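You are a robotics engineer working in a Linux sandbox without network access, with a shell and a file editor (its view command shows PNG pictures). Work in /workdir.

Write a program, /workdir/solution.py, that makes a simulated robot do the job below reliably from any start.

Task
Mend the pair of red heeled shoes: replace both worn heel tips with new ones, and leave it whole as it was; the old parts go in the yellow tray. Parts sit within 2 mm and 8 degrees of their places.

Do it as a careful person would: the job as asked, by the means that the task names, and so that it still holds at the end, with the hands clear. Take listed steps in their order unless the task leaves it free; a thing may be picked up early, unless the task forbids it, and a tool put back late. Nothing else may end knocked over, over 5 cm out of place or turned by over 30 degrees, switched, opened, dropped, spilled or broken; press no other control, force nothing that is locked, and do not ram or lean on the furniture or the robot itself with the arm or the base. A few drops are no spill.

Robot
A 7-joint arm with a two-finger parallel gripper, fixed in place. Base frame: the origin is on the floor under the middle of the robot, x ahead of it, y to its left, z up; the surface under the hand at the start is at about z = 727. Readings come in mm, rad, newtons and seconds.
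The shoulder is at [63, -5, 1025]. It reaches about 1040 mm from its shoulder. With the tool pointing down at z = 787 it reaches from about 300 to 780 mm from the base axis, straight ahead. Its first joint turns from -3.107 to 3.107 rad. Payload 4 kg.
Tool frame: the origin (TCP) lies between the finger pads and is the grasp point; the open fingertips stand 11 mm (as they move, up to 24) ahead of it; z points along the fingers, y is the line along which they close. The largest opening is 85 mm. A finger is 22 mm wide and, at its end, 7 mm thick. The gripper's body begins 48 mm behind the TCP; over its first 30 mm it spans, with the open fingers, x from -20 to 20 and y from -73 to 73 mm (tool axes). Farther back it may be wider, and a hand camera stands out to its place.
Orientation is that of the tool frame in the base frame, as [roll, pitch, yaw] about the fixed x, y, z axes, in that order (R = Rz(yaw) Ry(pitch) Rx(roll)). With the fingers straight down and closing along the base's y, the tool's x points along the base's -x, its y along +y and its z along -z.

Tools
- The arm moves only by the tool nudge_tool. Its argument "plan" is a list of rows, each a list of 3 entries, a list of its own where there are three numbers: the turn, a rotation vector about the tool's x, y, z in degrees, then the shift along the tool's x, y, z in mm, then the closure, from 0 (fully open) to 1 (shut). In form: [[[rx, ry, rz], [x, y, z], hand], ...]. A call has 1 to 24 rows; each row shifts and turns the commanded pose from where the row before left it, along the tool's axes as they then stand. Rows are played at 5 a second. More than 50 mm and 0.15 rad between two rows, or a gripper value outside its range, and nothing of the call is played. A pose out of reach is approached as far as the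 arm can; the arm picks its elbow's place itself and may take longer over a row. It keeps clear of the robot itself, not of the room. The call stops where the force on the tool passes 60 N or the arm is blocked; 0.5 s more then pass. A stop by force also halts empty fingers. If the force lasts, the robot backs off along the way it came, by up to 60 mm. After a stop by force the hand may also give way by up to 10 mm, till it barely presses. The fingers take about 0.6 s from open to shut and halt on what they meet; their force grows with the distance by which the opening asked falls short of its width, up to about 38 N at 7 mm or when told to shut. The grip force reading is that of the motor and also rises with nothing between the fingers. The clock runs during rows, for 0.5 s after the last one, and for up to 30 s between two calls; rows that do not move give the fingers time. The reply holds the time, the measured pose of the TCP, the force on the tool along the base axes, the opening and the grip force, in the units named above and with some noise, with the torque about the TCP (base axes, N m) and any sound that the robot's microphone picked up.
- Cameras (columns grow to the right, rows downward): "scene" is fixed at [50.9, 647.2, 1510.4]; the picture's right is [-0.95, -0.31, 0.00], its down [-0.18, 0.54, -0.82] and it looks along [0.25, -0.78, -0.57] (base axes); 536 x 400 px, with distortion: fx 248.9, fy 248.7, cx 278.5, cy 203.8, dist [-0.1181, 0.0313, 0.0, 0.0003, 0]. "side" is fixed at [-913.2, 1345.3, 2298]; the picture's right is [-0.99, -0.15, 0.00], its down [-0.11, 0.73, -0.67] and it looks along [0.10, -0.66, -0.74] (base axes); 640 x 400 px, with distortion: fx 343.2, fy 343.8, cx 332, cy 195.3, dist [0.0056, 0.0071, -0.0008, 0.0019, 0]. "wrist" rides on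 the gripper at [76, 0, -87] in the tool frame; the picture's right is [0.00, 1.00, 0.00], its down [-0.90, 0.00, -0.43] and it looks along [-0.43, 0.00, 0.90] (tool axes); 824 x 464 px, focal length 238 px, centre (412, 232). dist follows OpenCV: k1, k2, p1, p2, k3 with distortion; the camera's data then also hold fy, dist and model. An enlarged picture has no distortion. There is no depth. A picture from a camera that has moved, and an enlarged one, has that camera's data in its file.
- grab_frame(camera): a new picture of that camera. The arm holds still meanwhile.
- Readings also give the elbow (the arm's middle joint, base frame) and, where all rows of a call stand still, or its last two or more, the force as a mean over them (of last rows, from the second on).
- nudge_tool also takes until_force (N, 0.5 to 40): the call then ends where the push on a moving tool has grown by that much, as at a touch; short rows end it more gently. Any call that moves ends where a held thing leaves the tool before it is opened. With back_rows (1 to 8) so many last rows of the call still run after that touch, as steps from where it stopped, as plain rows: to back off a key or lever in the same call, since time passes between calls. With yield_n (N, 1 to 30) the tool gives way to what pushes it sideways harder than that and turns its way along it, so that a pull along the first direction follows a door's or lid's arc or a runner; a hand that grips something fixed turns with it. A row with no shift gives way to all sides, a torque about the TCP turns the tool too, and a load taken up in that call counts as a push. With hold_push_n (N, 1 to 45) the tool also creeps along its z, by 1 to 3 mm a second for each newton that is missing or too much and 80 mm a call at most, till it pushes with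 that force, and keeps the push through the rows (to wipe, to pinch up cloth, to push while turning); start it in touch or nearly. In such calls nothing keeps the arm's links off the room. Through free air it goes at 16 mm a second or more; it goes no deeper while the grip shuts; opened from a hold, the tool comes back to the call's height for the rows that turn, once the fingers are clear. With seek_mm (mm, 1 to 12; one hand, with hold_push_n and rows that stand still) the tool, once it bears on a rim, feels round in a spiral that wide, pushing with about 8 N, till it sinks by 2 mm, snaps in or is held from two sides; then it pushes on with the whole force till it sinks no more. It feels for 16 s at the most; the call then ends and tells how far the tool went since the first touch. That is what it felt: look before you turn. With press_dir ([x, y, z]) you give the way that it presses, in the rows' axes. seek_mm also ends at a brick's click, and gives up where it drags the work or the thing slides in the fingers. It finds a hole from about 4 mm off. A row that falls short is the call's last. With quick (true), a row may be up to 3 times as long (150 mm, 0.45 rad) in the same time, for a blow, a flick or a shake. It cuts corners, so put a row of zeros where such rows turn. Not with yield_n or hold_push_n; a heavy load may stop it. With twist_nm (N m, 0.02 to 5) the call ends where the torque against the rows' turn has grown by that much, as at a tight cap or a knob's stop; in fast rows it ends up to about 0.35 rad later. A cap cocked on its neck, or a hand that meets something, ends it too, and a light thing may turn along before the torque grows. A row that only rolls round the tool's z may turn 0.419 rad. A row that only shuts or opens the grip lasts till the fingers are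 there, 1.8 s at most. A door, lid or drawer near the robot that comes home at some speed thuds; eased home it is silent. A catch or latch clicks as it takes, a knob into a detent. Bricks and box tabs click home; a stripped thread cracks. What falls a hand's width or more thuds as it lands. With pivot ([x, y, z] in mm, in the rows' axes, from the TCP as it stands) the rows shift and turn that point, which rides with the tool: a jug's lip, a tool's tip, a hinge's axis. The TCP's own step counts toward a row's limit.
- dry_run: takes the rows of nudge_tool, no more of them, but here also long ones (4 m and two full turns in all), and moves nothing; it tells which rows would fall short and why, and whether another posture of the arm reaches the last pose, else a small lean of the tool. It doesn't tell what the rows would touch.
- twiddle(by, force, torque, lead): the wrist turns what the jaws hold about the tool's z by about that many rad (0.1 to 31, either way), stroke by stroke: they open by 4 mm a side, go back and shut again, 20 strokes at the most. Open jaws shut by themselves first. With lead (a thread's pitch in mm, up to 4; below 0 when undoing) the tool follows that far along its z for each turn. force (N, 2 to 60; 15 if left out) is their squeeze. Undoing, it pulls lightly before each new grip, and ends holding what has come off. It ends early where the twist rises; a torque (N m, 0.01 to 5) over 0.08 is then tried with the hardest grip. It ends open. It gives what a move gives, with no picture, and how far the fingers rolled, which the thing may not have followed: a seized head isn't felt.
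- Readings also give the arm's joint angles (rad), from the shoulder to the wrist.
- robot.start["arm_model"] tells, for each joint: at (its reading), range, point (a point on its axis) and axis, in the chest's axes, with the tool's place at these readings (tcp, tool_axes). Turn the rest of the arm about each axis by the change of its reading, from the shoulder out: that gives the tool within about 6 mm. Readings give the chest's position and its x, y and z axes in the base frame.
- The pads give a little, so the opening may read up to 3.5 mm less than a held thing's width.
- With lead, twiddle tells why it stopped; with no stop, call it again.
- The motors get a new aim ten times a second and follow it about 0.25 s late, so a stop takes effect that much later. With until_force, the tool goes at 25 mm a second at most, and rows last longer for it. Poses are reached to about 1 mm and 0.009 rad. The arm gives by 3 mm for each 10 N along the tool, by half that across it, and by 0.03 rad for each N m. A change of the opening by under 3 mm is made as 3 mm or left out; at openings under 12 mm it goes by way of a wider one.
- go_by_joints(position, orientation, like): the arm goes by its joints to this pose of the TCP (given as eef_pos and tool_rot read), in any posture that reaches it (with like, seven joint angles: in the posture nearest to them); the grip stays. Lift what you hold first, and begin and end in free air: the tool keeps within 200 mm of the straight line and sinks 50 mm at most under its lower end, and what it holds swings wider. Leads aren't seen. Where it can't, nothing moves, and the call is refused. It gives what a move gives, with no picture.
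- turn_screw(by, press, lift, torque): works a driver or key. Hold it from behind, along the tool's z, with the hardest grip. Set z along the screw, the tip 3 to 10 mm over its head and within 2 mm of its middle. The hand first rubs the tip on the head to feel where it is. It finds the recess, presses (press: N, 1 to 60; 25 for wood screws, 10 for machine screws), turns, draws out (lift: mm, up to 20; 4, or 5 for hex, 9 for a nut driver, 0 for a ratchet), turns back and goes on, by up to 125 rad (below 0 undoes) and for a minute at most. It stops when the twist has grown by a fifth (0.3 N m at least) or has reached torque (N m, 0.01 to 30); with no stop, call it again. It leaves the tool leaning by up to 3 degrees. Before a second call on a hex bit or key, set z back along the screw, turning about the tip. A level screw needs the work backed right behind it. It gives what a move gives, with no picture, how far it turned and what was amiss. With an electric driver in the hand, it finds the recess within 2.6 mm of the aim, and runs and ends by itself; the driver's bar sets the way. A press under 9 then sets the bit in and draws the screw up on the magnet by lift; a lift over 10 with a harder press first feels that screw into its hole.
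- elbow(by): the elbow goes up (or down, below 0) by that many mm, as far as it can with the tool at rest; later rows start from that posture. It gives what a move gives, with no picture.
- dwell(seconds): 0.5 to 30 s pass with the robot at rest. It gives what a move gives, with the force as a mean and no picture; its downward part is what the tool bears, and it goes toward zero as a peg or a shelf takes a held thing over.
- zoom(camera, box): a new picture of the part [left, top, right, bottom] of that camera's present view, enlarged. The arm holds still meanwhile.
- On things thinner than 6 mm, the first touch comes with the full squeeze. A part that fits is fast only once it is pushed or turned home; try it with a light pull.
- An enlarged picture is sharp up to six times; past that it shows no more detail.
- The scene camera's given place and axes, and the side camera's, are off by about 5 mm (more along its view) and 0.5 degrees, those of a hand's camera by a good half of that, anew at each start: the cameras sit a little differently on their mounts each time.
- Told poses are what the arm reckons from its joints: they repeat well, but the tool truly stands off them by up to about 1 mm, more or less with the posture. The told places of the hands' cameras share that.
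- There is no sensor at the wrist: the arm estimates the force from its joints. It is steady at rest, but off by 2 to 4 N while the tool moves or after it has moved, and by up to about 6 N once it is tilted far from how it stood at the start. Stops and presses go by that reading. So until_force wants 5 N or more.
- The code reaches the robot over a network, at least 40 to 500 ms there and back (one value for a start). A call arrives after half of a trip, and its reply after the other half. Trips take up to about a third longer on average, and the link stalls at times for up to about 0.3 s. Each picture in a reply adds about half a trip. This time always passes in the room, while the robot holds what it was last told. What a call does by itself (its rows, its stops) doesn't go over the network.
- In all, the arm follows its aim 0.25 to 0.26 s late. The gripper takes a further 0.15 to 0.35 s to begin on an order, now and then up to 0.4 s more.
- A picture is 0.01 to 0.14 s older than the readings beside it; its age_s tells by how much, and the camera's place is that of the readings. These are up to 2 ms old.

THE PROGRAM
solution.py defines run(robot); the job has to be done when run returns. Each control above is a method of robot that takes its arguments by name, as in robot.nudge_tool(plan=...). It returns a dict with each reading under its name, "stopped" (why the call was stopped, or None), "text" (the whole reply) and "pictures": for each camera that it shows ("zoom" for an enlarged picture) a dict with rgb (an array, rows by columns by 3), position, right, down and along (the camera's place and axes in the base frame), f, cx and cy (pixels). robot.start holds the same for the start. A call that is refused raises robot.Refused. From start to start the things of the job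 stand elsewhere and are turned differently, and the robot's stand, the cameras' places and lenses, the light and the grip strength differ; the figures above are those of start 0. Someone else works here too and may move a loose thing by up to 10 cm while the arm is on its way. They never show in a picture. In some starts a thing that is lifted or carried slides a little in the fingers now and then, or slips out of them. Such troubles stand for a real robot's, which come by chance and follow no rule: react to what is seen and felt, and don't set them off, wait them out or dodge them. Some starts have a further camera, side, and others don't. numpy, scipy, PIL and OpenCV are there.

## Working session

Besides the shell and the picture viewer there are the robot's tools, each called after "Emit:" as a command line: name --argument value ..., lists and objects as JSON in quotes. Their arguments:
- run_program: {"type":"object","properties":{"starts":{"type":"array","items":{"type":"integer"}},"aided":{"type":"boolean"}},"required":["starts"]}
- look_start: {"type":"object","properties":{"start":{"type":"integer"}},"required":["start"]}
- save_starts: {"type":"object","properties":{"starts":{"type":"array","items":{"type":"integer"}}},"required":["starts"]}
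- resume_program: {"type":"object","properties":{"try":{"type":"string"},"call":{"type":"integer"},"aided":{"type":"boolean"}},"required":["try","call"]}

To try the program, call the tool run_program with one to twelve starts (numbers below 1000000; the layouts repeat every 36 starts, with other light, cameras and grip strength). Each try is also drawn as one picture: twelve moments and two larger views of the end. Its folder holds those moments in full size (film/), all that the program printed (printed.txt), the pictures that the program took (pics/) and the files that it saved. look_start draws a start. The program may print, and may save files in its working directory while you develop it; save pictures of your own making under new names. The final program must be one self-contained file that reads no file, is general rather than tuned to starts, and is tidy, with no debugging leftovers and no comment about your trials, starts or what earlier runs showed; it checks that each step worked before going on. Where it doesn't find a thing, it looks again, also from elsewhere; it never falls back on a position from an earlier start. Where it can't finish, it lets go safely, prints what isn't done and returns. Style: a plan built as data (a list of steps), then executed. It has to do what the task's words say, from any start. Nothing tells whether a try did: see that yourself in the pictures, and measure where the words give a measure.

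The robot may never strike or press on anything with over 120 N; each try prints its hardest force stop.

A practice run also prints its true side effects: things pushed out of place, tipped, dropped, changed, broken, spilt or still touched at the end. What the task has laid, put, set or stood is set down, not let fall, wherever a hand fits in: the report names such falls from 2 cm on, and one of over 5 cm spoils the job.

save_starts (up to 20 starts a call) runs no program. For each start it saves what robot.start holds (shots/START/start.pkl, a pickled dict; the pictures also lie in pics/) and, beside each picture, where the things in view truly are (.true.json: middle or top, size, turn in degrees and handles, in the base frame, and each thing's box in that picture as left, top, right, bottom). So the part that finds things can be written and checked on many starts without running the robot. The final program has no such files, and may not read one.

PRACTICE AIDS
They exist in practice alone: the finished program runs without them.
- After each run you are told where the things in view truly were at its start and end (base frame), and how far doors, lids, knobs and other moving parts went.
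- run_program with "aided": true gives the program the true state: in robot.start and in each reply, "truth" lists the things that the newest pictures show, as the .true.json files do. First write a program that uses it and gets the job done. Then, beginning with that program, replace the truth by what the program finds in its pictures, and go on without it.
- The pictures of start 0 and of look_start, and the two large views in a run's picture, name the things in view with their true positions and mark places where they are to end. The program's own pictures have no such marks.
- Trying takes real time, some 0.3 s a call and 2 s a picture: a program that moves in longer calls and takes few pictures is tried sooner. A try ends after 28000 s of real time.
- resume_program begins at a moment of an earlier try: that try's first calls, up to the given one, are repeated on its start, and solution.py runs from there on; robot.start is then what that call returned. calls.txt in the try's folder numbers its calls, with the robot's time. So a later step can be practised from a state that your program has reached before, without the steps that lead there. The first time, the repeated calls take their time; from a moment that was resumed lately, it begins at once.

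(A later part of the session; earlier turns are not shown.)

Emit:
run_program --starts '[202,203,204,205,206,207,208,209,210,211,212,213]'

```text
start 202: the program ran to its end; ended at 271 s after 158 calls; force stops 0; side effects: none; picture: runs/078_start202/film.png
truly, at the start (base frame, mm): black heel tip middle [580.0, 353.0, 736.0], turned -143.0 degrees; black heel tip middle [494.0, 116.0, 735.0], turned 112.0 degrees; worn heel tip middle [606.0, 92.0, 866.0], turned 49.0 degrees; worn heel tip middle [528.0, 161.0, 866.0], turned 49.0 degrees; scrap top [732.0, 11.0, 730.0], turned -41.0 degrees; blue centre cleat middle [293.0, 295.0, 744.0], turned -41.0 degrees
truly, at the end (base frame, mm): black heel tip middle [606.0, 93.0, 866.0], turned 49.0 degrees; black heel tip middle [528.0, 161.0, 866.0], turned 49.0 degrees; worn heel tip middle [747.0, 34.0, 739.0], turned 49.0 degrees; worn heel tip middle [708.0, -15.0, 740.0], turned 48.0 degrees; scrap top [732.0, 11.0, 730.0], turned -41.0 degrees; yellow tray middle [732.0, 11.0, 740.0], turned -41.0 degrees; blue centre cleat middle [293.0, 295.0, 744.0], turned -41.0 degrees; short orange stud middle [258.0, 325.0, 746.0], turned -41.0 degrees
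Both heels have new tips, and the worn ones are in the yellow tray.

start 203: the program ran to its end; ended at 217 s after 138 calls; force stops 0; side effects: none; picture: runs/078_start203/film.png
truly, at the start (base frame, mm): black heel tip middle [326.0, 380.0, 748.0], turned -3.0 degrees; black heel tip middle [239.0, 419.0, 751.0], turned 134.0 degrees; worn heel tip middle [409.0, 222.0, 879.0], turned 44.0 degrees; worn heel tip middle [337.0, 297.0, 879.0], turned 44.0 degrees; scrap top [528.0, 131.0, 743.0], turned -46.0 degrees; yellow tray middle [528.0, 131.0, 753.0], turned -46.0 degrees
truly, at the end (base frame, mm): black heel tip middle [409.0, 223.0, 879.0], turned 44.0 degrees; black heel tip middle [337.0, 298.0, 879.0], turned 44.0 degrees; worn heel tip middle [556.0, 149.0, 752.0], turned 44.0 degrees; worn heel tip middle [503.0, 107.0, 753.0], turned 44.0 degrees; scrap top [528.0, 132.0, 743.0], turned -46.0 degrees; yellow tray middle [528.0, 132.0, 753.0], turned -46.0 degrees; blue centre cleat middle [113.0, 450.0, 757.0], turned -46.0 degrees; short orange stud middle [81.0, 483.0, 759.0], turned -46.0 degrees
Both heels have new tips, and the worn ones are in the yellow tray.

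start 204: the program ran to its end; ended at 406 s after 231 calls; force stops 0; side effects: none; picture: runs/078_start204/film.png
truly, at the start (base frame, mm): black heel tip middle [471.0, 459.0, 745.0], turned -158.0 degrees; black heel tip middle [537.0, 518.0, 745.0], turned 96.0 degrees; worn heel tip middle [547.0, 167.0, 875.0], turned 7.0 degrees; worn heel tip middle [535.0, 271.0, 875.0], turned 7.0 degrees; scrap top [587.0, 23.0, 739.0], turned -83.0 degrees; yellow tray middle [587.0, 23.0, 749.0], turned -83.0 degrees
truly, at the end (base frame, mm): black heel tip middle [535.0, 271.0, 875.0], turned 7.0 degrees; black heel tip middle [547.0, 167.0, 875.0], turned 7.0 degrees; worn heel tip middle [614.0, 26.0, 749.0], turned 7.0 degrees; worn heel tip middle [553.0, 18.0, 749.0], turned 7.0 degrees; scrap top [587.0, 23.0, 739.0], turned -83.0 degrees; yellow tray middle [587.0, 23.0, 749.0], turned -83.0 degrees; blue centre cleat middle [449.0, 527.0, 754.0], turned -83.0 degrees; short orange stud middle [443.0, 573.0, 755.0], turned -83.0 degrees
Trying again: a new tip slipped out of the fingers.
Trying again: a new tip slipped out of the fingers.
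Trying again: the tip is no longer where it lay.
Trying again: a new tip slipped out of the fingers.
Both heels have new tips, and the worn ones are in the yellow tray.

start 205: the program ran to its end; ended at 210 s after 138 calls; force stops 0; side effects: none; picture: runs/078_start205/film.png
truly, at the start (base frame, mm): black heel tip middle [512.0, -113.0, 750.0], turned -159.0 degrees; black heel tip middle [532.0, 48.0, 749.0], turned -33.0 degrees; worn heel tip middle [577.0, -106.0, 880.0], turned -5.0 degrees; worn heel tip middle [586.0, -2.0, 880.0], turned -5.0 degrees; scrap top [587.0, -255.0, 744.0], turned -95.0 degrees; blue centre cleat middle [553.0, 267.0, 758.0], turned -95.0 degrees; short orange stud middle [557.0, 312.0, 760.0], turned -95.0 degrees; short orange stud middle [561.0, 358.0, 760.0], turned -95.0 degrees; short orange stud middle [565.0, 404.0, 760.0], turned -95.0 degrees; short orange stud middle [569.0, 450.0, 760.0], turned -95.0 degrees
truly, at the end (base frame, mm): black heel tip middle [587.0, -2.0, 880.0], turned -5.0 degrees; black heel tip middle [578.0, -106.0, 880.0], turned -5.0 degrees; worn heel tip middle [615.0, -257.0, 754.0], turned -5.0 degrees; worn heel tip middle [556.0, -252.0, 754.0], turned -5.0 degrees; scrap top [587.0, -255.0, 744.0], turned -95.0 degrees; yellow tray middle [587.0, -255.0, 754.0], turned -95.0 degrees; blue centre cleat middle [553.0, 267.0, 758.0], turned -95.0 degrees; short orange stud middle [557.0, 312.0, 760.0], turned -95.0 degrees
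Both heels have new tips, and the worn ones are in the yellow tray.

start 206: the program ran to its end; ended at 236 s after 139 calls; force stops 0; side effects: none; picture: runs/078_start206/film.png
truly, at the start (base frame, mm): black heel tip middle [166.0, 517.0, 743.0], turned 138.0 degrees; black heel tip middle [63.0, 497.0, 743.0], turned -104.0 degrees; worn heel tip middle [354.0, 410.0, 872.0], turned 95.0 degrees; worn heel tip middle [250.0, 400.0, 872.0], turned 95.0 degrees; scrap top [499.0, 446.0, 736.0], turned 5.0 degrees; short orange stud middle [-54.0, 317.0, 752.0], turned 5.0 degrees; blue centre cleat middle [-8.0, 321.0, 751.0], turned 5.0 degrees; short orange stud middle [-100.0, 312.0, 752.0], turned 5.0 degrees; short orange stud middle [-146.0, 308.0, 752.0], turned 5.0 degrees; short orange stud middle [-192.0, 304.0, 752.0], turned 5.0 degrees
truly, at the end (base frame, mm): black heel tip middle [354.0, 410.0, 872.0], turned 95.0 degrees; black heel tip middle [250.0, 401.0, 872.0], turned 95.0 degrees; worn heel tip middle [498.0, 474.0, 747.0], turned 95.0 degrees; worn heel tip middle [503.0, 413.0, 747.0], turned 95.0 degrees; scrap top [499.0, 446.0, 736.0], turned 5.0 degrees; yellow tray middle [499.0, 446.0, 746.0], turned 5.0 degrees; blue centre cleat middle [-8.0, 321.0, 751.0], turned 5.0 degrees; short orange stud middle [-54.0, 317.0, 752.0], turned 5.0 degrees
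Both heels have new tips, and the worn ones are in the yellow tray.

start 207: the program ran to its end; ended at 530 s after 359 calls; force stops 0; side effects: ht tip1 on the floor; picture: runs/078_start207/film.png
truly, at the start (base frame, mm): black heel tip middle [603.0, 254.0, 746.0], turned 141.0 degrees; black heel tip middle [436.0, -19.0, 746.0], turned -71.0 degrees; worn heel tip middle [501.0, 16.0, 876.0], turned 0.0 degrees; worn heel tip middle [501.0, 120.0, 876.0], turned 0.0 degrees; scrap top [525.0, -132.0, 740.0], turned -90.0 degrees; blue centre cleat middle [443.0, 385.0, 755.0], turned -90.0 degrees
truly, at the end (base frame, mm): black heel tip middle [501.0, 120.0, 876.0], turned 0.0 degrees; black heel tip middle [334.0, 81.0, 15.0], turned -71.0 degrees; worn heel tip middle [556.0, -132.0, 750.0], turned 0.0 degrees; worn heel tip middle [495.0, -131.0, 750.0], turned 1.0 degrees; scrap top [525.0, -132.0, 740.0], turned -90.0 degrees; yellow tray middle [525.0, -132.0, 750.0], turned -90.0 degrees; blue centre cleat middle [443.0, 385.0, 755.0], turned -90.0 degrees; short orange stud middle [443.0, 431.0, 756.0], turned -90.0 degrees
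Trying again: a new tip slipped out of the fingers.
Not done: fit a new tip on the right heel (no loose new tip is in sight).
Not done: see that the right heel still has its new tip (no loose new tip is in sight).

start 208: the program ran to its end; ended at 243 s after 144 calls; force stops 0; side effects: none; picture: runs/078_start208/film.png
truly, at the start (base frame, mm): black heel tip middle [351.0, 321.0, 733.0], turned -14.0 degrees; black heel tip middle [356.0, 536.0, 733.0], turned 50.0 degrees; worn heel tip middle [530.0, 376.0, 863.0], turned 85.0 degrees; worn heel tip middle [426.0, 384.0, 863.0], turned 85.0 degrees; scrap top [679.0, 386.0, 727.0], turned -5.0 degrees; short orange stud middle [20.0, 360.0, 743.0], turned -5.0 degrees; short orange stud middle [66.0, 356.0, 743.0], turned -5.0 degrees; short orange stud middle [-26.0, 363.0, 743.0], turned -5.0 degrees; short orange stud middle [111.0, 353.0, 743.0], turned -5.0 degrees; blue centre cleat middle [157.0, 349.0, 741.0], turned -5.0 degrees
truly, at the end (base frame, mm): black heel tip middle [426.0, 384.0, 863.0], turned 86.0 degrees; black heel tip middle [530.0, 376.0, 863.0], turned 85.0 degrees; worn heel tip middle [684.0, 410.0, 736.0], turned 174.0 degrees; worn heel tip middle [672.0, 355.0, 736.0], turned 85.0 degrees; scrap top [679.0, 386.0, 727.0], turned -5.0 degrees; yellow tray middle [679.0, 386.0, 737.0], turned -5.0 degrees; blue centre cleat middle [157.0, 349.0, 741.0], turned -5.0 degrees; short orange stud middle [111.0, 353.0, 743.0], turned -5.0 degrees
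Both heels have new tips, and the worn ones are in the yellow tray.

start 209: the program ran to its end; ended at 165 s after 122 calls; force stops 0; side effects: none; picture: runs/078_start209/film.png
truly, at the start (base frame, mm): black heel tip middle [713.0, 320.0, 739.0], turned -123.0 degrees; black heel tip middle [649.0, 280.0, 739.0], turned -145.0 degrees; worn heel tip middle [595.0, -22.0, 868.0], turned 3.0 degrees; worn heel tip middle [590.0, 81.0, 868.0], turned 3.0 degrees; scrap top [625.0, -169.0, 732.0], turned -87.0 degrees
truly, at the end (base frame, mm): black heel tip middle [596.0, -22.0, 869.0], turned 3.0 degrees; black heel tip middle [590.0, 81.0, 868.0], turned 3.0 degrees; worn heel tip middle [651.0, -168.0, 743.0], turned 4.0 degrees; worn heel tip middle [595.0, -171.0, 743.0], turned 4.0 degrees; scrap top [625.0, -169.0, 732.0], turned -87.0 degrees; yellow tray middle [625.0, -169.0, 742.0], turned -87.0 degrees; blue centre cleat middle [521.0, 343.0, 747.0], turned -87.0 degrees; short orange stud middle [519.0, 389.0, 748.0], turned -87.0 degrees
Both heels have new tips, and the worn ones are in the yellow tray.

start 210: the program ran to its end; ended at 266 s after 157 calls; force stops 0; side effects: none; picture: runs/078_start210/film.png
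truly, at the start (base frame, mm): black heel tip middle [360.0, 503.0, 740.0], turned -45.0 degrees; black heel tip middle [523.0, 277.0, 741.0], turned 107.0 degrees; worn heel tip middle [522.0, 347.0, 871.0], turned 84.0 degrees; worn heel tip middle [418.0, 358.0, 871.0], turned 84.0 degrees; scrap top [671.0, 353.0, 735.0], turned -6.0 degrees
truly, at the end (base frame, mm): black heel tip middle [522.0, 347.0, 871.0], turned 84.0 degrees; black heel tip middle [418.0, 358.0, 870.0], turned 84.0 degrees; worn heel tip middle [677.0, 383.0, 745.0], turned 174.0 degrees; worn heel tip middle [667.0, 323.0, 745.0], turned 84.0 degrees; scrap top [671.0, 353.0, 735.0], turned -6.0 degrees; yellow tray middle [671.0, 353.0, 745.0], turned -6.0 degrees; blue centre cleat middle [149.0, 331.0, 749.0], turned -6.0 degrees; short orange stud middle [103.0, 336.0, 751.0], turned -6.0 degrees
Trying again: a new tip slipped out of the fingers.
Trying again: the arm did not get through (out of reach).
Both heels have new tips, and the worn ones are in the yellow tray.

start 211: the program ran to its end; ended at 220 s after 138 calls; force stops 0; side effects: none; picture: runs/078_start211/film.png
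truly, at the start (base frame, mm): black heel tip middle [266.0, 463.0, 747.0], turned 178.0 degrees; black heel tip middle [314.0, 600.0, 748.0], turned -85.0 degrees; worn heel tip middle [403.0, 345.0, 877.0], turned 47.0 degrees; worn heel tip middle [328.0, 416.0, 877.0], turned 47.0 degrees; scrap top [526.0, 259.0, 741.0], turned -43.0 degrees
truly, at the end (base frame, mm): black heel tip middle [404.0, 344.0, 878.0], turned 47.0 degrees; black heel tip middle [328.0, 416.0, 877.0], turned 47.0 degrees; worn heel tip middle [544.0, 278.0, 752.0], turned 47.0 degrees; worn heel tip middle [504.0, 236.0, 752.0], turned 47.0 degrees; scrap top [526.0, 259.0, 741.0], turned -43.0 degrees; yellow tray middle [526.0, 259.0, 751.0], turned -43.0 degrees; blue centre cleat middle [97.0, 557.0, 756.0], turned -43.0 degrees; short orange stud middle [63.0, 589.0, 757.0], turned -43.0 degrees
Both heels have new tips, and the worn ones are in the yellow tray.

start 212: the program ran to its end; ended at 163 s after 121 calls; force stops 0; side effects: none; picture: runs/078_start212/film.png
truly, at the start (base frame, mm): black heel tip middle [293.0, 649.0, 745.0], turned 65.0 degrees; black heel tip middle [420.0, 286.0, 744.0], turned -174.0 degrees; worn heel tip middle [448.0, 341.0, 875.0], turned 51.0 degrees; worn heel tip middle [367.0, 406.0, 875.0], turned 51.0 degrees; scrap top [578.0, 266.0, 739.0], turned -39.0 degrees; blue centre cleat middle [125.0, 528.0, 753.0], turned -39.0 degrees; short orange stud middle [89.0, 557.0, 755.0], turned -39.0 degrees; short orange stud middle [53.0, 585.0, 755.0], turned -39.0 degrees; short orange stud middle [17.0, 614.0, 755.0], turned -39.0 degrees
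truly, at the end (base frame, mm): black heel tip middle [367.0, 406.0, 875.0], turned 51.0 degrees; black heel tip middle [448.0, 341.0, 875.0], turned 51.0 degrees; worn heel tip middle [593.0, 287.0, 749.0], turned 51.0 degrees; worn heel tip middle [557.0, 240.0, 749.0], turned 51.0 degrees; scrap top [578.0, 266.0, 739.0], turned -39.0 degrees; yellow tray middle [578.0, 266.0, 749.0], turned -39.0 degrees; blue centre cleat middle [125.0, 528.0, 753.0], turned -39.0 degrees; short orange stud middle [89.0, 557.0, 755.0], turned -39.0 degrees
Both heels have new tips, and the worn ones are in the yellow tray.

start 213: the program ran to its end; ended at 236 s after 155 calls; force stops 0; side effects: none; picture: runs/078_start213/film.png
truly, at the start (base frame, mm): black heel tip middle [679.0, 343.0, 734.0], turned -153.0 degrees; black heel tip middle [509.0, 266.0, 734.0], turned -140.0 degrees; worn heel tip middle [605.0, 36.0, 864.0], turned 1.0 degrees; worn heel tip middle [603.0, 140.0, 864.0], turned 1.0 degrees; scrap top [630.0, -112.0, 728.0], turned -89.0 degrees; blue centre cleat middle [543.0, 404.0, 742.0], turned -89.0 degrees; short orange stud middle [542.0, 450.0, 744.0], turned -89.0 degrees; short orange stud middle [541.0, 496.0, 744.0], turned -89.0 degrees
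truly, at the end (base frame, mm): black heel tip middle [603.0, 140.0, 864.0], turned 1.0 degrees; black heel tip middle [605.0, 36.0, 864.0], turned 1.0 degrees; worn heel tip middle [659.0, -112.0, 738.0], turned 1.0 degrees; worn heel tip middle [601.0, -112.0, 738.0], turned 1.0 degrees; scrap top [630.0, -112.0, 728.0], turned -89.0 degrees; yellow tray middle [630.0, -112.0, 738.0], turned -89.0 degrees; blue centre cleat middle [543.0, 404.0, 742.0], turned -89.0 degrees; short orange stud middle [542.0, 450.0, 744.0], turned -89.0 degrees
Trying again: the tip is no longer where it lay.
Both heels have new tips, and the worn ones are in the yellow tray.
```

```bash
cd /workdir && cat lg; W=220 ./lg 078_start207 | grep -n -i -B22 -A6 "slipped" | head -80
```

```text
#!/bin/bash
# condensed log: lg run [from-pattern]
cut -c1-${W:-170} /workdir/runs/$1/log.txt | sed -n "/${2:-find_shoes}/,\$p" | grep -v "look_closely\|search ->\|examine.*-> Tip\|measure_held -> True\|! None \[\]\|pick_up\|set_down\|locate_tray\|! stopped in row 3: it sank\|close_on" | sed 's/  */ /g'
41- 61 86.6 find_tip <[ 54.7 -200.7 22.6] [-0. 0. -0.]> agree 0.96 tone 5.01
42- 62 86.6 find_tip <[ -7.2 -199.6 20.1] [-0. -0. 0.]> agree 0.95 tone 5.00
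43- 62 86.6 count_in_tray 2 -> 2
44- 62 86.6 fit_new_tip 1
45- 64 91.3 read_heel 1 -> (bare, <[ -0.4 52. 149.5] [-0. -0. 0.]>)
46- 64 91.3 search new 2
47- 67 93.7 find_tip <[-65. -86.7 19.3] [ -0. 0. -71.]> agree 0.94 tone 4.30
48- 68 93.7 find_tip <[-65. -86.7 19.3] [ -0. 0. -71.]> agree 0.94 tone 4.29
49- 71 98.5 find_tip <[106.9 190.4 17. ] [ 37. -4. 141.]> agree 0.94 tone 4.27
50- 72 98.5 find_tip <[107. 190.4 17.3] [ 37. -4. 140.]> agree 0.94 tone 4.17
51- 72 98.5 grasp_for 2.92 46.00 <[-68.8 -88. 35. ] [ 180. 10. -161.]> [ 0. -4.1 15.5] lean 10 yaw -90 0.0s
52- 72 98.5 approach <[-68.8 -88. 35. ] [ 180. 10. -161.]>
53- 75 108.8 find_tip <[-64.7 -86.7 20. ] [ -0. 0. -71.]> agree 0.91 tone 4.27
54- 78 114.2 held [-1. -0.3 16.1] [-7.9 -7.8 89.9] w 32.4
55- 78 114.2 way_inland 4 [-68.4 -87.6 47.7] [-68.4 -87.6 71.7] [ 60. -320. 71.7]
56- 80 117.4 find_held moved (0.61, 0.02) agree 0.85
57- 80 117.4 held [-0.6 -0.1 15.7] [-8.3 -8.9 89.6] w 32.4
58- 80 117.4 insert 1
59- 80 117.4 low_turn 8 [ 60.2 -320.7 71. ] [ 60.2 -320.7 71. ] [ 60.2 -320.7 71. ]
60- 82 120.5 find_held moved (0.84, 0.04) agree 0.84
61- 82 120.5 held [-1. -0.1 16.4] [-7.1 -6.8 89.6] w 32.4
62- 83 124.8 ! stopped in row 15: the held thing left the tool; the commanded pose is now the measured on [] F [ 1.7 -0.7 1.6] w 0.0 <[ -0.6 49. 185.4] [-180. 9. -90.]> aim z -114.20 
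63:## Trying again: a new tip slipped out of the fingers.
64- 83 124.8 fit_new_tip 1
65- 84 126.3 ! None ['heard: thud, thud'] F [ 1.4 -1.8 1.6] w 0.0 <[ -0.5 49.2 221.8] [-180. 9. -90.]> aim z -36.40 
66- 86 129.9 read_heel 1 -> (bare, <[ -0.4 52.2 149.4] [ 0. -0. -0.]>)
67- 86 129.9 search new 2
68- 89 131.5 find_tip <[107.3 189.7 18.8] [ 37. -4. 141.]> agree 0.75 tone 4.13
69- 91 134.9 find_tip <[107. 190.6 17.8] [ 38. -5. 140.]> agree 0.94 tone 4.22
```

View /workdir/runs/078_start207/film.png

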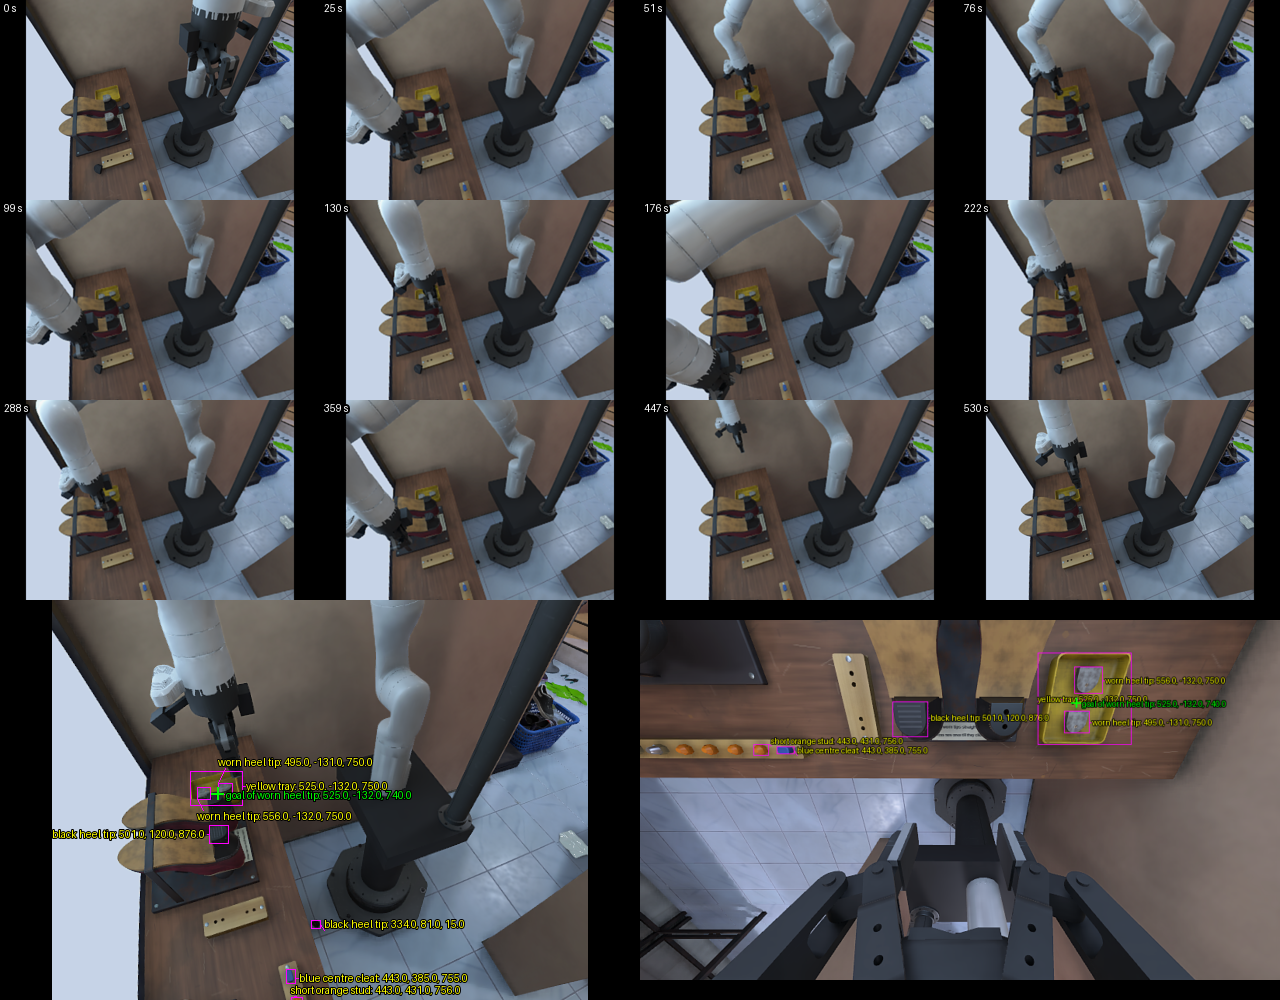

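```bash
cd /workdir && cat src/f_plan.py
```

```text
# ---------------------------------------------------------------- planning

@dataclass(eq=False)
class Choice:
    """A pose for the tool to grip or let go in, with the tip's width there and the opening of the fingers round it."""
    cost: float
    tool: np.ndarray = None
    width: float = None
    opening: float = None

    def __lt__(self, other):
        return self.cost < other.cost


NO_CHOICE = Choice(np.inf)


class Planner:
    """Chooses grasps and places that the arm reaches and the hand has room for."""

    def __init__(self, arm, room, failed=()):
        self.arm, self.room, self.failed = arm, room, failed

    def overhead(self, tool, share=1.0):
        """The pose over this one at the travel height, or at a share of the way there."""
        climb = max(self.room.bench[2, 3] + TRAVEL_HEIGHT - tool[2, 3], 0)
        return self.arm.within_reach(shifted(tool, share * climb * Z))

    def way_up(self, tool):
        """Poses from this one up to the travel height, first sliding out along the pads."""
        out = unit(Z - tool[2, 1] * tool[:3, 1])
        poses = [shifted(tool, step * out) for step in (0, 12, 24, 36)]
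        return poses + [self.overhead(poses[-1], share) for share in (0.25, 0.5, 0.75, 1)]

    def has_room(self, poses, hold, spare=1.5):
        """Whether the hand and the tip that it holds can pass through these poses."""
        hull = np.vstack([apply(tool @ inverse(hold.grasp), TIP_HULL[::3]) for tool in poses])
        return (self.room.distance(hull, 4) >= 4 and all(self.strain(tool) < np.inf for tool in poses)
                and self.room.clearance(poses, hold.width, spare) >= spare)

    def elbow_is_clear(self, course):
        return self.room.distance(course.elbows, ELBOW_ROOM) >= ELBOW_ROOM

    def can_follow(self, poses):
        """Whether the joints and the elbow can follow these poses from where they are now."""
        course = self.arm.foresee(poses)
        return course.tangle < 0.15 and self.elbow_is_clear(course)

    def way_over(self, start, goal):
        """Poses from one low pose over everything to another."""
        return straight([start, self.overhead(start), self.overhead(goal), goal], 40)

    def low_way(self, goal, hold):
        """Stops by which the held tip gets to this pose close over the bench, or None if there is no room for that."""
        here = self.arm.tool
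        corners = pose(goal[:3, 3], here[:3, :3]), pose(here[:3, 3], goal[:3, :3])
        for lift, corner in itertools.product((0, 25, 50), corners if apart(here, goal)[1] < 2.2 else ()):
            stops = [shifted(stop, lift * Z) for stop in (here, corner, goal)] + [goal]
            if self.has_room(straight([here] + stops, 12), hold) and self.can_follow(straight([here] + stops, 30)):
                return stops
        return None

    def way_inland(self, hold):
        """Stops by which the tip just gripped gets well away from the bench's edges, as low as there is room for."""
        bench, way = self.room.bench, self.way_up(self.arm.tool)
        here = apply(inverse(bench), way[0][:3, 3])[:2]
        shifts = [spot - here for spot in INLAND if self.remoteness(apply(bench, (*spot, 0))) < 10]
        shifts.sort(key=lambda shift: abs(shift[1] - 100))  # the arm has more room on the left
        for level, (dx, dy), bend, lift in itertools.product(range(1, len(way)), shifts, (0, 0.6, 1), (0, 24)):
            corner = shifted(way[level], bend * dy * bench[:3, 1])
            goal = self.arm.within_reach(shifted(way[level], bench[:3, :3] @ (dx, dy, lift)))
            stops = way[:level + 1] + [corner, shifted(corner, lift * Z), goal]
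            if self.has_room(straight(stops[level:], 12), hold) and self.can_follow(straight(stops, 30)):
                return stops[1:]
        return way[1:4]

    def low_turn(self, goal, hold):
        """Poses that roll the hand to the goal's heading on the spot, as low as there is room for, if there is any."""
        here = self.arm.tool
        for lift in np.arange(0, self.overhead(here)[2, 3] - here[2, 3], 20):
            end = self.arm.within_reach(pose(here[:3, 3] + lift * Z, hand_axes(yaw_and_lean(goal)[0])))
            for turn in turns_between(here, end):
                rolling = [end @ pose(axes=rot(angle * Z)) for angle in np.linspace(turn, 0, int(abs(turn) / 0.22) + 2)]
                poses = straight([here, rolling[0]], 30) + rolling[1:]
                if self.can_follow(poses + self.way_over(end, goal)):
                    if self.has_room(rolling, hold, 6) and self.has_room(poses, hold):
                        return poses
                    break
        return []

    def strain(self, tool):
        """How awkward a pose is for the arm; infinite where it is out of reach."""
        tool = shifted(tool, 30 * Z)
        spare = self.arm.spare_reach(tool)
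        elbow, roll, bend, twist = self.arm.posture(tool)[3:]
        if spare < 0 or elbow > 2.4 or bend > MOST_BEND or np.linalg.norm(self.arm.to_wrist(tool)[:2]) < 230:
            return np.inf
        straightness = np.clip(1 - np.sin(bend) * np.cos(roll) / 0.3, 0, 1)
        return (lean_of(tool) / 0.7) ** 2 + 3 * max(abs(twist) - 2.3, 0) + max(30 - spare, 0) / 30 + 4 * straightness

    def remoteness(self, point):
        """A cost for a point of the bench that is so far off that the hand cannot lean every way there."""
        return max(70 - self.arm.spare_reach(pose(point, DOWN)), 0) / 12

    def lookout(self, tip):
        """The point of the bench from above which the camera sees this tip best."""
        bench, outline = self.room.bench, apply(tip, TIP_PLATE[::5])
        x, y, _ = apply(inverse(bench), tip[:3, 3])

        def cost(spot):
            hidden = 1 - in_sight(apply(bench, (*spot, TRAVEL_HEIGHT + 87)), outline, bench, TALL).mean()
            return 400 * hidden + np.hypot(spot[0] - x - 20, spot[1] - y)

        return min(((min(x + dx, 150), max(y + dy, -360))
                    for dx in range(-70, 81, 30) for dy in range(-120, 121, 30)), key=cost)

    def best_opening(self, tool, width, cost, most):
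        """The choice of this pose with the opening that suits the room round it, if it costs less than most."""
        choice = NO_CHOICE
        for play, extra in ((12, 0.0), (7, 0.8), (4, 3.0)):
            if cost + extra < min(choice.cost, most) and self.room.clearance([tool], width + play, 0) >= 0:
                spare = self.room.clearance([shifted(tool, 4 * Z)] + self.way_up(tool)[1:], width + play)
                if spare >= 0:
                    choice = min(choice, Choice(cost + extra + 3 * (1 - spare / 6) ** 2, tool, width, width + play))
        return choice

    def best(self, options, *slow_costs):
        """Of the options (cost, tool, width, note), the cheapest with room for the hand.

        Slow costs are functions of the tool and the note; they are worked out only for options that may still win.
        """
        choice = NO_CHOICE
        for cost, tool, width, note in sorted(options, key=lambda option: option[0] + (lean_of(option[1]) / 0.7) ** 2):
            if cost + (lean_of(tool) / 0.7) ** 2 >= choice.cost:
                break
            cost += self.strain(tool) + 4 * sum(is_near(tool, other, 25, 0.35) for other in self.failed)
            if cost < choice.cost and self.room.clearance([tool], width, 0) >= -0.7:
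                rival = self.best_opening(tool, width, cost, choice.cost)
                for slow_cost in slow_costs:
                    if rival < choice:
                        rival.cost += slow_cost(tool, note)
                choice = min(choice, rival)
        return choice

    def can_seat(self, seat, grasp, width):
        tool = seat @ grasp
        return (np.abs(grasp[:2, 1]).max() > 0.98 and overhang(grasp, width) < 4 and lean_of(grasp) < 0.72
                and self.strain(tool) < np.inf and self.room.clearance([shifted(tool, 6 * Z)], width + 12) >= 0)

    def grasp_to_pull(self, seat):
        """A grasp on the tip on a heel; far off, the hand leans so that the shoulder has less of the arm to bear."""
        def burden(tool):
            span = np.linalg.norm(self.arm.to_wrist(tool)[:2]) + np.linalg.norm((tool[:3, 3] - self.arm.shoulder)[:2])
            return max(span - 1050, 0) / 15

        return self.best([(cost + burden(seat @ grasp), seat @ grasp, width, None)
                          for grasp, width, cost in square_grasps()])

    def pose_to_press(self, seat):
        """A pose in which the shut fingers stand on the tread."""
        place = seat[:3, 3] + finger_reach(0) * Z
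        return self.best([(0.0, pose(place, hand_axes(heading(seat) + quarter * np.pi / 2)), 0, None)
                          for quarter in range(4)])

    def grasp_to_seat(self, tip, seat):
        """A grasp with which the tip can go straight onto the heel."""
        return self.best([(cost + self.strain(seat @ grasp), tip @ grasp, width, (grasp, width))
                          for grasp, width, cost in square_grasps()
                          if lean_of(tip @ grasp) < MOST_LEAN and abs((tip @ grasp)[2, 1]) < 0.3],
                         lambda tool, hold: 0.0 if self.can_seat(seat, *hold) else np.inf)

    def grasp_to_move(self, tip, righting, step):
        """Any grasp that lifts the tip; with righting, one that gets it nearer to lying tread up."""
        return self.best([(cost + righting * (8 + laying), tip @ grasp, width, None)
                          for grasp, width, cost, laying in all_grasps(tuple(np.round(tip[2, :3] * 20)), step)
                          if lean_of(tip @ grasp) < MOST_LEAN])

    def grasp_for(self, tip, seat, thorough=True):
        """The next grasp for a tip that is bound for this seat, or for the tray if there is none."""
        choice = NO_CHOICE if seat is None else self.grasp_to_seat(tip, seat)
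        if choice.cost > 10:
            choice = min(choice, self.grasp_to_move(tip, seat is not None, 15))
        if thorough and choice.cost > (6 if seat is None else 14):
            choice = min(choice, self.grasp_to_move(tip, seat is not None, 7.5))
        return choice

    def open_spots(self, near, tray):
        """The roomiest points of the bench, each with a cost."""
        spots = []
        for x, y in itertools.product(range(-60, 151, 30), range(-360, 301, 30)):
            spot = apply(self.room.bench, (x, y, 0))
            ring = circle(spot + 7 * Z, 42, 24, 0)[:, :3]
            if self.room.distance(np.vstack([ring, (ring + spot + 7 * Z) / 2]), 3) >= 3 and not is_over(tray, spot):
                headroom = self.room.distance((spot + 110 * Z)[None], 100)
                exposure = max(150 - (x - BENCH_TOP[0]), 0) / 40
                cost = (100 - headroom) / 15 + exposure + self.remoteness(spot)
                spots.append((cost + np.linalg.norm((spot - near)[:2]) / 150, spot))
        return sorted(spots, key=lambda entry: entry[0])[:25]

    def place_on_bench(self, hold, tray, seat):
        """Where to lay the held tip so that it can be taken up well again, as the tool's pose there."""
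        postures = list(ways_to_lay(hold.grasp, hold.width)) + [(DOWN @ hold.grasp[:3, :3].T, 40.0)]
        options = []
        for (spot_cost, spot), (axes, cost) in itertools.product(self.open_spots(self.arm.tool[:3, 3], tray), postures):
            place = spot + drop_height(axes, hold.grasp, hold.width) * Z
            for yaw in np.arange(12) * np.pi / 6:
                tool = stood_on(place, rot(yaw * Z) @ axes) @ hold.grasp
                options.append((spot_cost + cost + 0.2 * apart(tool, self.arm.tool)[1], tool, hold.width, cost))

        def retaking(tool, expected):
            return np.clip(self.grasp_for(tool @ inverse(hold.grasp), seat, False).cost - expected - 2, 0, 7)

        def carrying(tool, _):
            return 0 if self.low_way(self.way_up(tool)[3], hold) else 1.5

        return self.best(options, retaking, carrying)

    def place_in_tray(self, tray, hold, taken):
        """A spot on the tray's floor, apart from the tips already there, as the tool's pose."""
        grasp, width, options = hold.grasp, hold.width, []
        for x, y, quarter, lean in itertools.product((-30, 0, 30), (-14, 0, 14), range(4), (0, 0.15, 0.3, 0.45, 0.6)):
            spot = apply(tray, (x, y, TRAY_FLOOR + 1))
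            crowding = sum(max(55 - np.linalg.norm((spot - other[:3, 3])[:2]), 0) for other in taken) / 10
            axes = hand_axes(heading(tray) + quarter * np.pi / 2, lean * unit(np.cross(spot - self.arm.shoulder, Z)))
            tip = stood_on(spot, axes @ grasp[:3, :3].T)
            tool = tip @ grasp
            tool = shifted(tool, max(spot[2] + 3 - apply(tool, hand_skin(round(width) + 12)[0][0])[:, 2].min(), 0) * Z)
            cost = crowding + abs(y) / 20 + (x == 0) + 0.7 * apart(tool, self.arm.tool)[1] + 4 * (1 - abs(tip[2, 2]))
            options.append((cost, tool, width, None))
        return self.best(options)
```

```bash
cd /workdir && cat src/a_head.py src/e_robot.py
```

```text
"""Replace the worn heel tips of a pair of shoes.

Lengths are in mm, angles in rad. A pose is a 4 x 4 matrix. The tip's own frame
lies in the middle of its tread, x toward the straight edge, z away from the pins.
The bench frame lies on the bench top midway between the heels, x toward the toes.
"""
import contextlib
import functools
import itertools
from dataclasses import dataclass

import cv2
import numpy as np
from scipy import ndimage, sparse
from scipy.spatial.transform import Rotation

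X, Y, Z = np.eye(3)

# Heel tip: a D-shaped plate with two pins below it and five ribs on its tread.
RADIUS = 17.0
THICK = 9.0
BEVEL = 0.7
PIN_X, PIN_RADIUS, PIN_END = (-7.0, 8.0), 2.05, 20.3
RIB_X, RIB_WIDTH, RIB_HALF = (-7.25, -2.25, 2.75, 7.75, 12.75), 1.95, 12.1
HOLE_RADIUS = 2.75
SQUASH = 0.045  # share by which the rubber gives in a full grip

# Shoe stand.
BENCH_HEIGHT = 730.0  # rough; the true height is measured
HEEL_GAP = 104.0
TREAD_HEIGHT = 149.8

LEFT, RIGHT = 1, -1
WORN, NEW = "worn", "new"  # kinds of tip, and states of a heel that has one on
BARE, ASKEW = "bare", "askew"  # a heel with no tip, and one on which a new tip lies loose


class Mishap(Exception):
    """Something went amiss that another attempt may put right."""


class Trouble(Exception):
    """A step cannot be done."""


@dataclass(eq=False)
class Tip:
    """A tip that lies about, and how well the picture bore it out."""
    kind: str
    frame: np.ndarray
    quality: float = 0.0


@dataclass
class Tray:
    """The tray as seen: the share of its outline that showed, and a yellowness that parts it from the bench."""
    frame: np.ndarray
    share: float
    level: float


@dataclass
class Hold:
    """A tip in the fingers; grasp is the tool's pose in the tip's frame."""
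    kind: str
    grasp: np.ndarray
    width: float


# ---------------------------------------------------------------- geometry

def unit(v):
    return v / np.maximum(np.linalg.norm(v, axis=-1, keepdims=True), 1e-9)


def wrap(angle):
    return (angle + np.pi) % (2 * np.pi) - np.pi


def rot(vector):
    return Rotation.from_rotvec(vector).as_matrix()


def rotvec(matrix):
    return Rotation.from_matrix(matrix).as_rotvec()


def pose(place=(0, 0, 0), axes=np.eye(3)):
    result = np.eye(4)
    result[:3, :3], result[:3, 3] = axes, place
    return result


def inverse(frame):
    return pose(-frame[:3, :3].T @ frame[:3, 3], frame[:3, :3].T)


def apply(frame, points):
    return np.asarray(points, float) @ frame[:3, :3].T + frame[:3, 3]


def shifted(frame, by):
    return pose(frame[:3, 3] + by, frame[:3, :3])


def heading(frame):
    return np.arctan2(frame[1, 0], frame[0, 0])


def apart(a, b):
    """Distance and angle between two poses."""
    return np.linalg.norm(a[:3, 3] - b[:3, 3]), np.linalg.norm(rotvec(a[:3, :3].T @ b[:3, :3]))


def is_near(a, b, gap, turn):
    return bool(np.less(apart(a, b), (gap, turn)).all())


def finger_reach(width):
    """How far the fingertips stand ahead of the TCP at this opening."""
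    return np.sqrt(57.5 ** 2 - (width / 2 - 5.7) ** 2) - 33.0


# ---------------------------------------------------------------- the robot

DOWN = np.diag([1.0, -1.0, -1.0])
MOST_BEND = 1.92  # of the wrist
MOST_SWIVEL = 1.87  # of the first joint to the left, where the shoulder meets the robot's mast
MOST_SAG = 80.0  # of the elbow below its highest place


def hand_axes(yaw, lean=(0, 0, 0)):
    """Tool axes: fingers down, camera toward yaw, then leaned by a level rotation vector."""
    return rot(np.array(lean, float)) @ rot(yaw * Z) @ DOWN


def yaw_and_lean(tool):
    axis = np.cross(-Z, tool[:3, 2])
    lean = unit(axis) * np.arctan2(np.linalg.norm(axis), -tool[2, 2])
    return heading(rot(-lean) @ tool[:3, :3]), lean


def wrist_axes(roll, bend, twist):
    """Tool axes against the forearm at these angles of the last three joints."""
    return rot(-roll * Z) @ rot(bend * Y) @ rot((np.pi - twist) * Z)


def blend(a, b, share):
    return pose(a[:3, 3] + share * (b[:3, 3] - a[:3, 3]), a[:3, :3] @ rot(share * rotvec(a[:3, :3].T @ b[:3, :3])))


def straight(stops, step):
    """Poses in straight lines from the first stop on through the others, at most step mm apart."""
    poses = []
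    for start, stop in zip(stops, stops[1:]):
        gap, turn = apart(start, stop)
        count = int(np.ceil(max(gap / step, turn / 0.1) - 1e-6))
        poses += [blend(start, stop, (k + 1) / count) for k in range(count)]
    return poses


def turns_between(start, goal):
    """The turns about the vertical that lead from one pose to the other: the short and the long way round."""
    turn = wrap(yaw_and_lean(goal)[0] - yaw_and_lean(start)[0])
    return turn, turn - np.copysign(2 * np.pi, turn)


def arc(start, goal, turn):
    """Poses on to the goal, with this turn about the vertical on the way."""
    (yaw, lean), (_, goal_lean) = yaw_and_lean(start), yaw_and_lean(goal)
    way = goal[:3, 3] - start[:3, 3]
    count = int(max(np.linalg.norm(way) / 35, (abs(turn) + np.linalg.norm(goal_lean - lean)) / 0.13)) + 1
    return [pose(start[:3, 3] + t * way, hand_axes(yaw + t * turn, lean + t * (goal_lean - lean)))
            for t in np.arange(1, count + 1) / count]


@dataclass
class Course:
    """What the arm will do on a way: its last joint angles, the elbow's places, and a tangle.

    The tangle is how far the joints would pass their ends, and somewhat more if the wrist ends upside down.
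    """
    joints: np.ndarray
    elbows: np.ndarray
    tangle: float


class Chain:
    """A model of the arm's joints, to work out beforehand what they will do on a way."""

    def __init__(self, start):
        model, chest = start["arm_model"], pose(start["chest position"], np.transpose(start["chest axes"]))
        self.tool = chest @ pose(model["tcp"], rot(rotvec(np.transpose(model["tool_axes"]))))
        self.rest, self.ends = np.array(model["at"]), np.transpose(model["range"])
        self.ends[1, 0] = MOST_SWIVEL
        self.points, self.axes = apply(chest, model["point"]), unit(model["axis"] @ chest[:3, :3].T)

    def at(self, joints):
        """The tool's pose at these angles, and the points and axes of the joints."""
        frame, points, axes = np.eye(4), [], []
        for point, axis, turn in zip(self.points, self.axes, rot(self.axes * (joints - self.rest)[:, None])):
            frame = frame @ pose(point - turn @ point, turn)
            points.append(apply(frame, point))
            axes.append(frame[:3, :3] @ axis)
        return frame @ self.tool, np.array(points), np.array(axes)

    def follow(self, joints, poses):
        """The course of the arm through these poses, for joints that turn no more than they have to."""
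        overrun, elbows = 0 * joints, []
        for goal in poses:
            for _ in range(2):
                tool, points, axes = self.at(joints)
                levers = np.hstack([np.cross(axes, tool[:3, 3] - points) / 1000, axes])
                miss = np.append((goal[:3, 3] - tool[:3, 3]) / 1000, rotvec(goal[:3, :3] @ tool[:3, :3].T))
                joints = joints + levers @ np.linalg.solve(levers.T @ levers + 1e-4 * np.eye(6), miss)
            overrun = np.maximum(overrun, np.abs(joints - np.clip(joints, *self.ends)))
            elbows.append(points[3])
        return Course(joints, np.array(elbows), overrun.sum() + 0.2 * (joints[5] < 0 and abs(joints[4]) > 1.2))


class Arm:
    """Moves the tool to poses in the base frame and keeps the latest readings."""

    def __init__(self, robot):
        self.robot = robot
        self.closure = 0.0
        self.sounds = []
        self.note(robot.start)
        self.aim = self.tool
        self.chain = Chain(robot.start)
        points = np.vstack([self.chain.points, self.chain.tool[:3, 3]])
        self.shoulder = np.append(points[0, :2], points[1, 2])
        self.upper, self.fore, self.hand = np.linalg.norm(np.diff(points[1::2], axis=0), axis=1)

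    def note(self, reply):
        self.tool = pose(reply["eef_pos"], Rotation.from_euler("xyz", reply["tool_rot"]).as_matrix())
        self.force = np.array(reply["contact_force"], float)
        self.width = reply["grip_width"]
        self.joints = np.array(reply["joint angles"])
        self.elbow_height = reply["elbow"][2]
        self.stopped = reply["stopped"]
        self.sounds += [line for line in reply["text"].splitlines() if line.startswith("heard")]

    def to_wrist(self, tool):
        return tool[:3, 3] - self.hand * tool[:3, 2] - self.shoulder

    def spare_reach(self, tool):
        return self.upper + self.fore - 15 - np.linalg.norm(self.to_wrist(tool))

    def posture(self, tool):
        """The joint angles at this pose with the elbow up and the wrist bent down."""
        wrist = self.to_wrist(tool)
        bearing = np.arctan2(wrist[1], wrist[0])
        cosine = (wrist @ wrist - self.upper ** 2 - self.fore ** 2) / (2 * self.upper * self.fore)
        elbow = np.arccos(np.clip(cosine, -1, 1))
        shoulder = np.arccos(unit(wrist)[2]) - np.arctan2(np.sin(elbow), self.upper / self.fore + np.cos(elbow))
        hand = rot(-(shoulder + elbow) * Y) @ rot(-bearing * Z) @ tool[:3, :3]
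        return np.array([bearing, shoulder, 0, elbow, -np.arctan2(hand[1, 2], hand[0, 2]),
                         np.arccos(np.clip(hand[2, 2], -1, 1)), np.arctan2(hand[2, 1], hand[2, 0])])

    def elbow_sag(self):
        return float(self.shoulder[2] + self.upper * np.cos(self.posture(self.tool)[1]) - self.elbow_height)

    def faces_away(self):
        """Whether the first joint has swung round, so that the arm works over backward."""
        return abs(wrap(self.joints[0] - self.posture(self.tool)[0])) > 2.0

    def within_reach(self, tool):
        """The pose, with the hand leaned back toward the shoulder as far as reach and wrist require."""
        axis = unit(np.cross(self.to_wrist(tool), Z))
        for angle in np.arange(0, 0.8, 0.03):
            leaned = pose(tool[:3, 3], rot(angle * axis) @ tool[:3, :3])
            if self.spare_reach(leaned) > 10 and self.posture(leaned)[5] < MOST_BEND:
                break
        return leaned

    def nearest(self, tool):
        """A pose near this one that is well within reach."""
        inward = -unit(self.to_wrist(tool) * (1, 1, 0))
        while self.spare_reach(tool) < -70 and inward @ self.to_wrist(tool) < 0:
            tool = shifted(tool, 10 * inward)
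        while np.linalg.norm(self.to_wrist(tool)[:2]) < 250:
            tool = shifted(tool, -10 * inward)
        return self.within_reach(tool)

    def play(self, poses, touching=False, **options):
        """Run through the poses; returns whether the arm was neither stopped nor fell far short."""
        for first in range(0, len(poses), 24):
            goals = poses[first:first + 24]
            steps = [inverse(start) @ goal for start, goal in zip([self.aim] + goals, goals)]
            rows = [[np.degrees(rotvec(step[:3, :3])).round(4).tolist(), step[:3, 3].round(4).tolist(), self.closure]
                    for step in steps]
            self.note(self.robot.nudge_tool(plan=rows, **options))
            self.aim = goals[-1]
            gap, turn = (0, 0) if touching else apart(self.aim, self.tool)
            if self.stopped or gap > 8 or turn > 0.06:
                self.aim = self.tool
                return False
        if poses and not touching:
            self.aim = self.tool if gap > 2.5 or turn > 0.02 else blend(self.aim, self.tool, 0.4)
        return True

    def through(self, stops, step=20.0, **options):
        return self.play(straight([self.aim, *stops], step), **options)

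    def line(self, goal, step=20.0, **options):
        return self.through([goal], step, **options)

    def feel(self, goal, force):
        """Go slowly till the tool touches something; a single stop may be noise, so it goes on once more."""
        return any(self.line(goal, 5, until_force=force) or apart(self.tool, goal)[0] < 2.5 for _ in range(2))

    def foresee(self, poses):
        return self.chain.follow(self.joints, [self.aim, *poses])

    def effort(self, poses):
        course = self.foresee(poses)
        return len(poses) + 250 * course.tangle + 40 * max(abs(course.joints[6]) - 2.4, 0)

    def turn_to(self, goal):
        """The turn about the vertical that leads to this pose, the way round that the joints allow."""
        return min(turns_between(self.aim, goal), key=lambda turn: self.effort(arc(self.aim, goal, turn)))

    def way_to(self, goal):
        return arc(self.aim, goal, self.turn_to(goal))

    def is_wound(self):
        """Whether the wrist is straight or bends upward, as after a far lean outward."""
        return self.joints[5] < 0.25 or abs(self.joints[4]) > 1.7

    def unwinding(self):
        """Poses that turn the tool about the TCP till the wrist bends downward again."""
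        poses, joints = [self.aim], self.joints
        while (joints[5] < 0.35 or abs(joints[4]) > 1.2) and len(poses) < 70:
            roll, bend, twist = joints[4:]
            step = 0.2 * np.sign(roll)
            rolled = (roll - step, max(bend - 0.1, 0.45), np.clip(twist + step, -2.6, 2.6))
            goal = wrist_axes(*rolled) if bend > 0.35 else wrist_axes(roll, bend + 0.1, twist)
            steps = straight([poses[-1], poses[-1] @ pose(axes=wrist_axes(roll, bend, twist).T @ goal)], 20)
            poses, joints = poses + steps, self.chain.follow(joints, steps).joints
        return poses[1:]

    def regain_posture(self, tool):
        """Go by the joints to this pose in free air, with the elbow up."""
        self.note(self.robot.go_by_joints(position=tool[:3, 3].tolist(), like=self.posture(tool).tolist(),
                                          orientation=Rotation.from_matrix(tool[:3, :3]).as_euler("xyz").tolist()))
        self.aim = self.tool

    def lead(self):
        """How far the commanded pose stands above the tool."""
        return self.aim[2, 3] - self.tool[2, 3]

    def ease_off(self):
        self.line(shifted(self.aim, -self.lead() * Z), 4, touching=True)

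    def tug(self):
        """Pull up briskly, with some 45 N at most, for as long as the tool gives; returns whether it came away."""
        start, risen, moving = self.tool[2, 3], [], True
        while moving and (len(risen) < 4 or risen[-1] - risen[-2] > 0.4):
            moving = self.line(shifted(self.aim, ((27 if risen else 16) - self.lead()) * Z), 5, touching=True)
            risen.append(self.tool[2, 3] - start)
            if risen[-1] > (13 if self.force[2] > -8 else 22):
                return True
        self.ease_off()
        return False

    def move_elbow(self, by):
        self.note(self.robot.elbow(by=min(by, 400)))
        self.aim = self.tool

    def raise_elbow(self):
        """Put the elbow up if it hangs far down, or if it has drifted aside and the wrist stays bent down."""
        roll, bend = self.posture(self.tool)[4:6]
        drifted = abs(self.joints[2]) > 0.6 and bend > 0.6 and abs(roll) < 1.0
        if self.elbow_sag() > (12 if drifted else MOST_SAG):
            self.move_elbow(self.elbow_sag())

    def press(self, least, most):
        """Push down in small steps with the least force, and on till something is heard or it has reached most."""
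        self.sounds.clear()
        while self.force[2] < (least if self.sounds else most) and self.lead() > -36:
            step = np.clip(0.3 * (most - self.force[2]), 1.5, 4)
            if not self.line(shifted(self.aim, -step * Z), 1.5, touching=True):
                break
        self.ease_off()

    def seek(self, direction, force, span):
        """Creep on till the held thing bears, feel round for its hole, and push it in with this force."""
        self.sounds.clear()
        self.play([self.aim] * 3, hold_push_n=force, seek_mm=span, press_dir=(direction @ self.aim[:3, :3]).tolist())

    def set_opening(self, width):
        """Have the fingers go to this opening along with the next move."""
        self.closure = float(np.clip(1 - width / 85.3, 0, 1))

    def open_to(self, width):
        self.set_opening(width)
        if abs(self.width - width) > 1.5:
            self.play([self.aim] * 3, touching=True)

    def grip(self):
        self.open_to(0)


class Eye:
    """The hand camera, with its mount measured against the finger pads."""

    def __init__(self, robot, arm):
        self.robot, self.arm = robot, arm
        self.wide = View(robot.start["pictures"]["wrist"])
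        self.in_tool = inverse(arm.tool) @ self.wide.frame
        self.mount = np.eye(4)

    def whole(self):
        return View(self.robot.grab_frame(camera="wrist")["pictures"]["wrist"], self.mount)

    def tool_of(self, view):
        """The tool's pose when this picture was taken."""
        return view.frame @ inverse(self.in_tool @ self.mount)

    def close_up(self, points, margin):
        """An enlarged picture that shows these points with a margin (mm) round them."""
        points = np.atleast_2d(points)
        self.wide.frame = self.arm.tool @ self.in_tool @ self.mount
        self.wide.eye = self.wide.frame[:3, 3]
        pixels, size = self.wide.project(points), self.wide.size
        border = 1.15 * margin * self.wide.scale(points.mean(0))
        low, high = pixels.min(0) - border, pixels.max(0) + border
        half = size / 2 * np.clip(((high - low) / size).max(), 1 / 6, 0.95)
        middle = np.clip((low + high) / 2, half, size - half)
        box = [int(round(v)) for v in np.hstack([middle - half, middle + half])]
        return View(self.robot.zoom(camera="wrist", box=box)["pictures"]["zoom"], self.mount)

    def calibrate(self):
        """Measure the mount, with empty fingers; returns whether the pads were found."""
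        tool, width = self.arm.tool, self.arm.width

        def model(_):
            return pad_edges(width)

        view = self.close_up(apply(tool, model(None)[:, :3]), 10)
        tool = self.tool_of(view)
        _, seen = scan(view, model, tool, lattice(view.frame[:3, :3].T, (7, 7, 14), 1.0))
        seen = fit([view], model, seen, (5, 5, 5, 0.002, 0.002, 0.002), (1.5, 1.2, 1, 0.7, 0.5, 0.5))
        if agreement(view, model, seen) < 0.6:
            return False
        self.mount = self.mount @ inverse(view.frame) @ tool @ inverse(seen) @ view.frame
        return True
```

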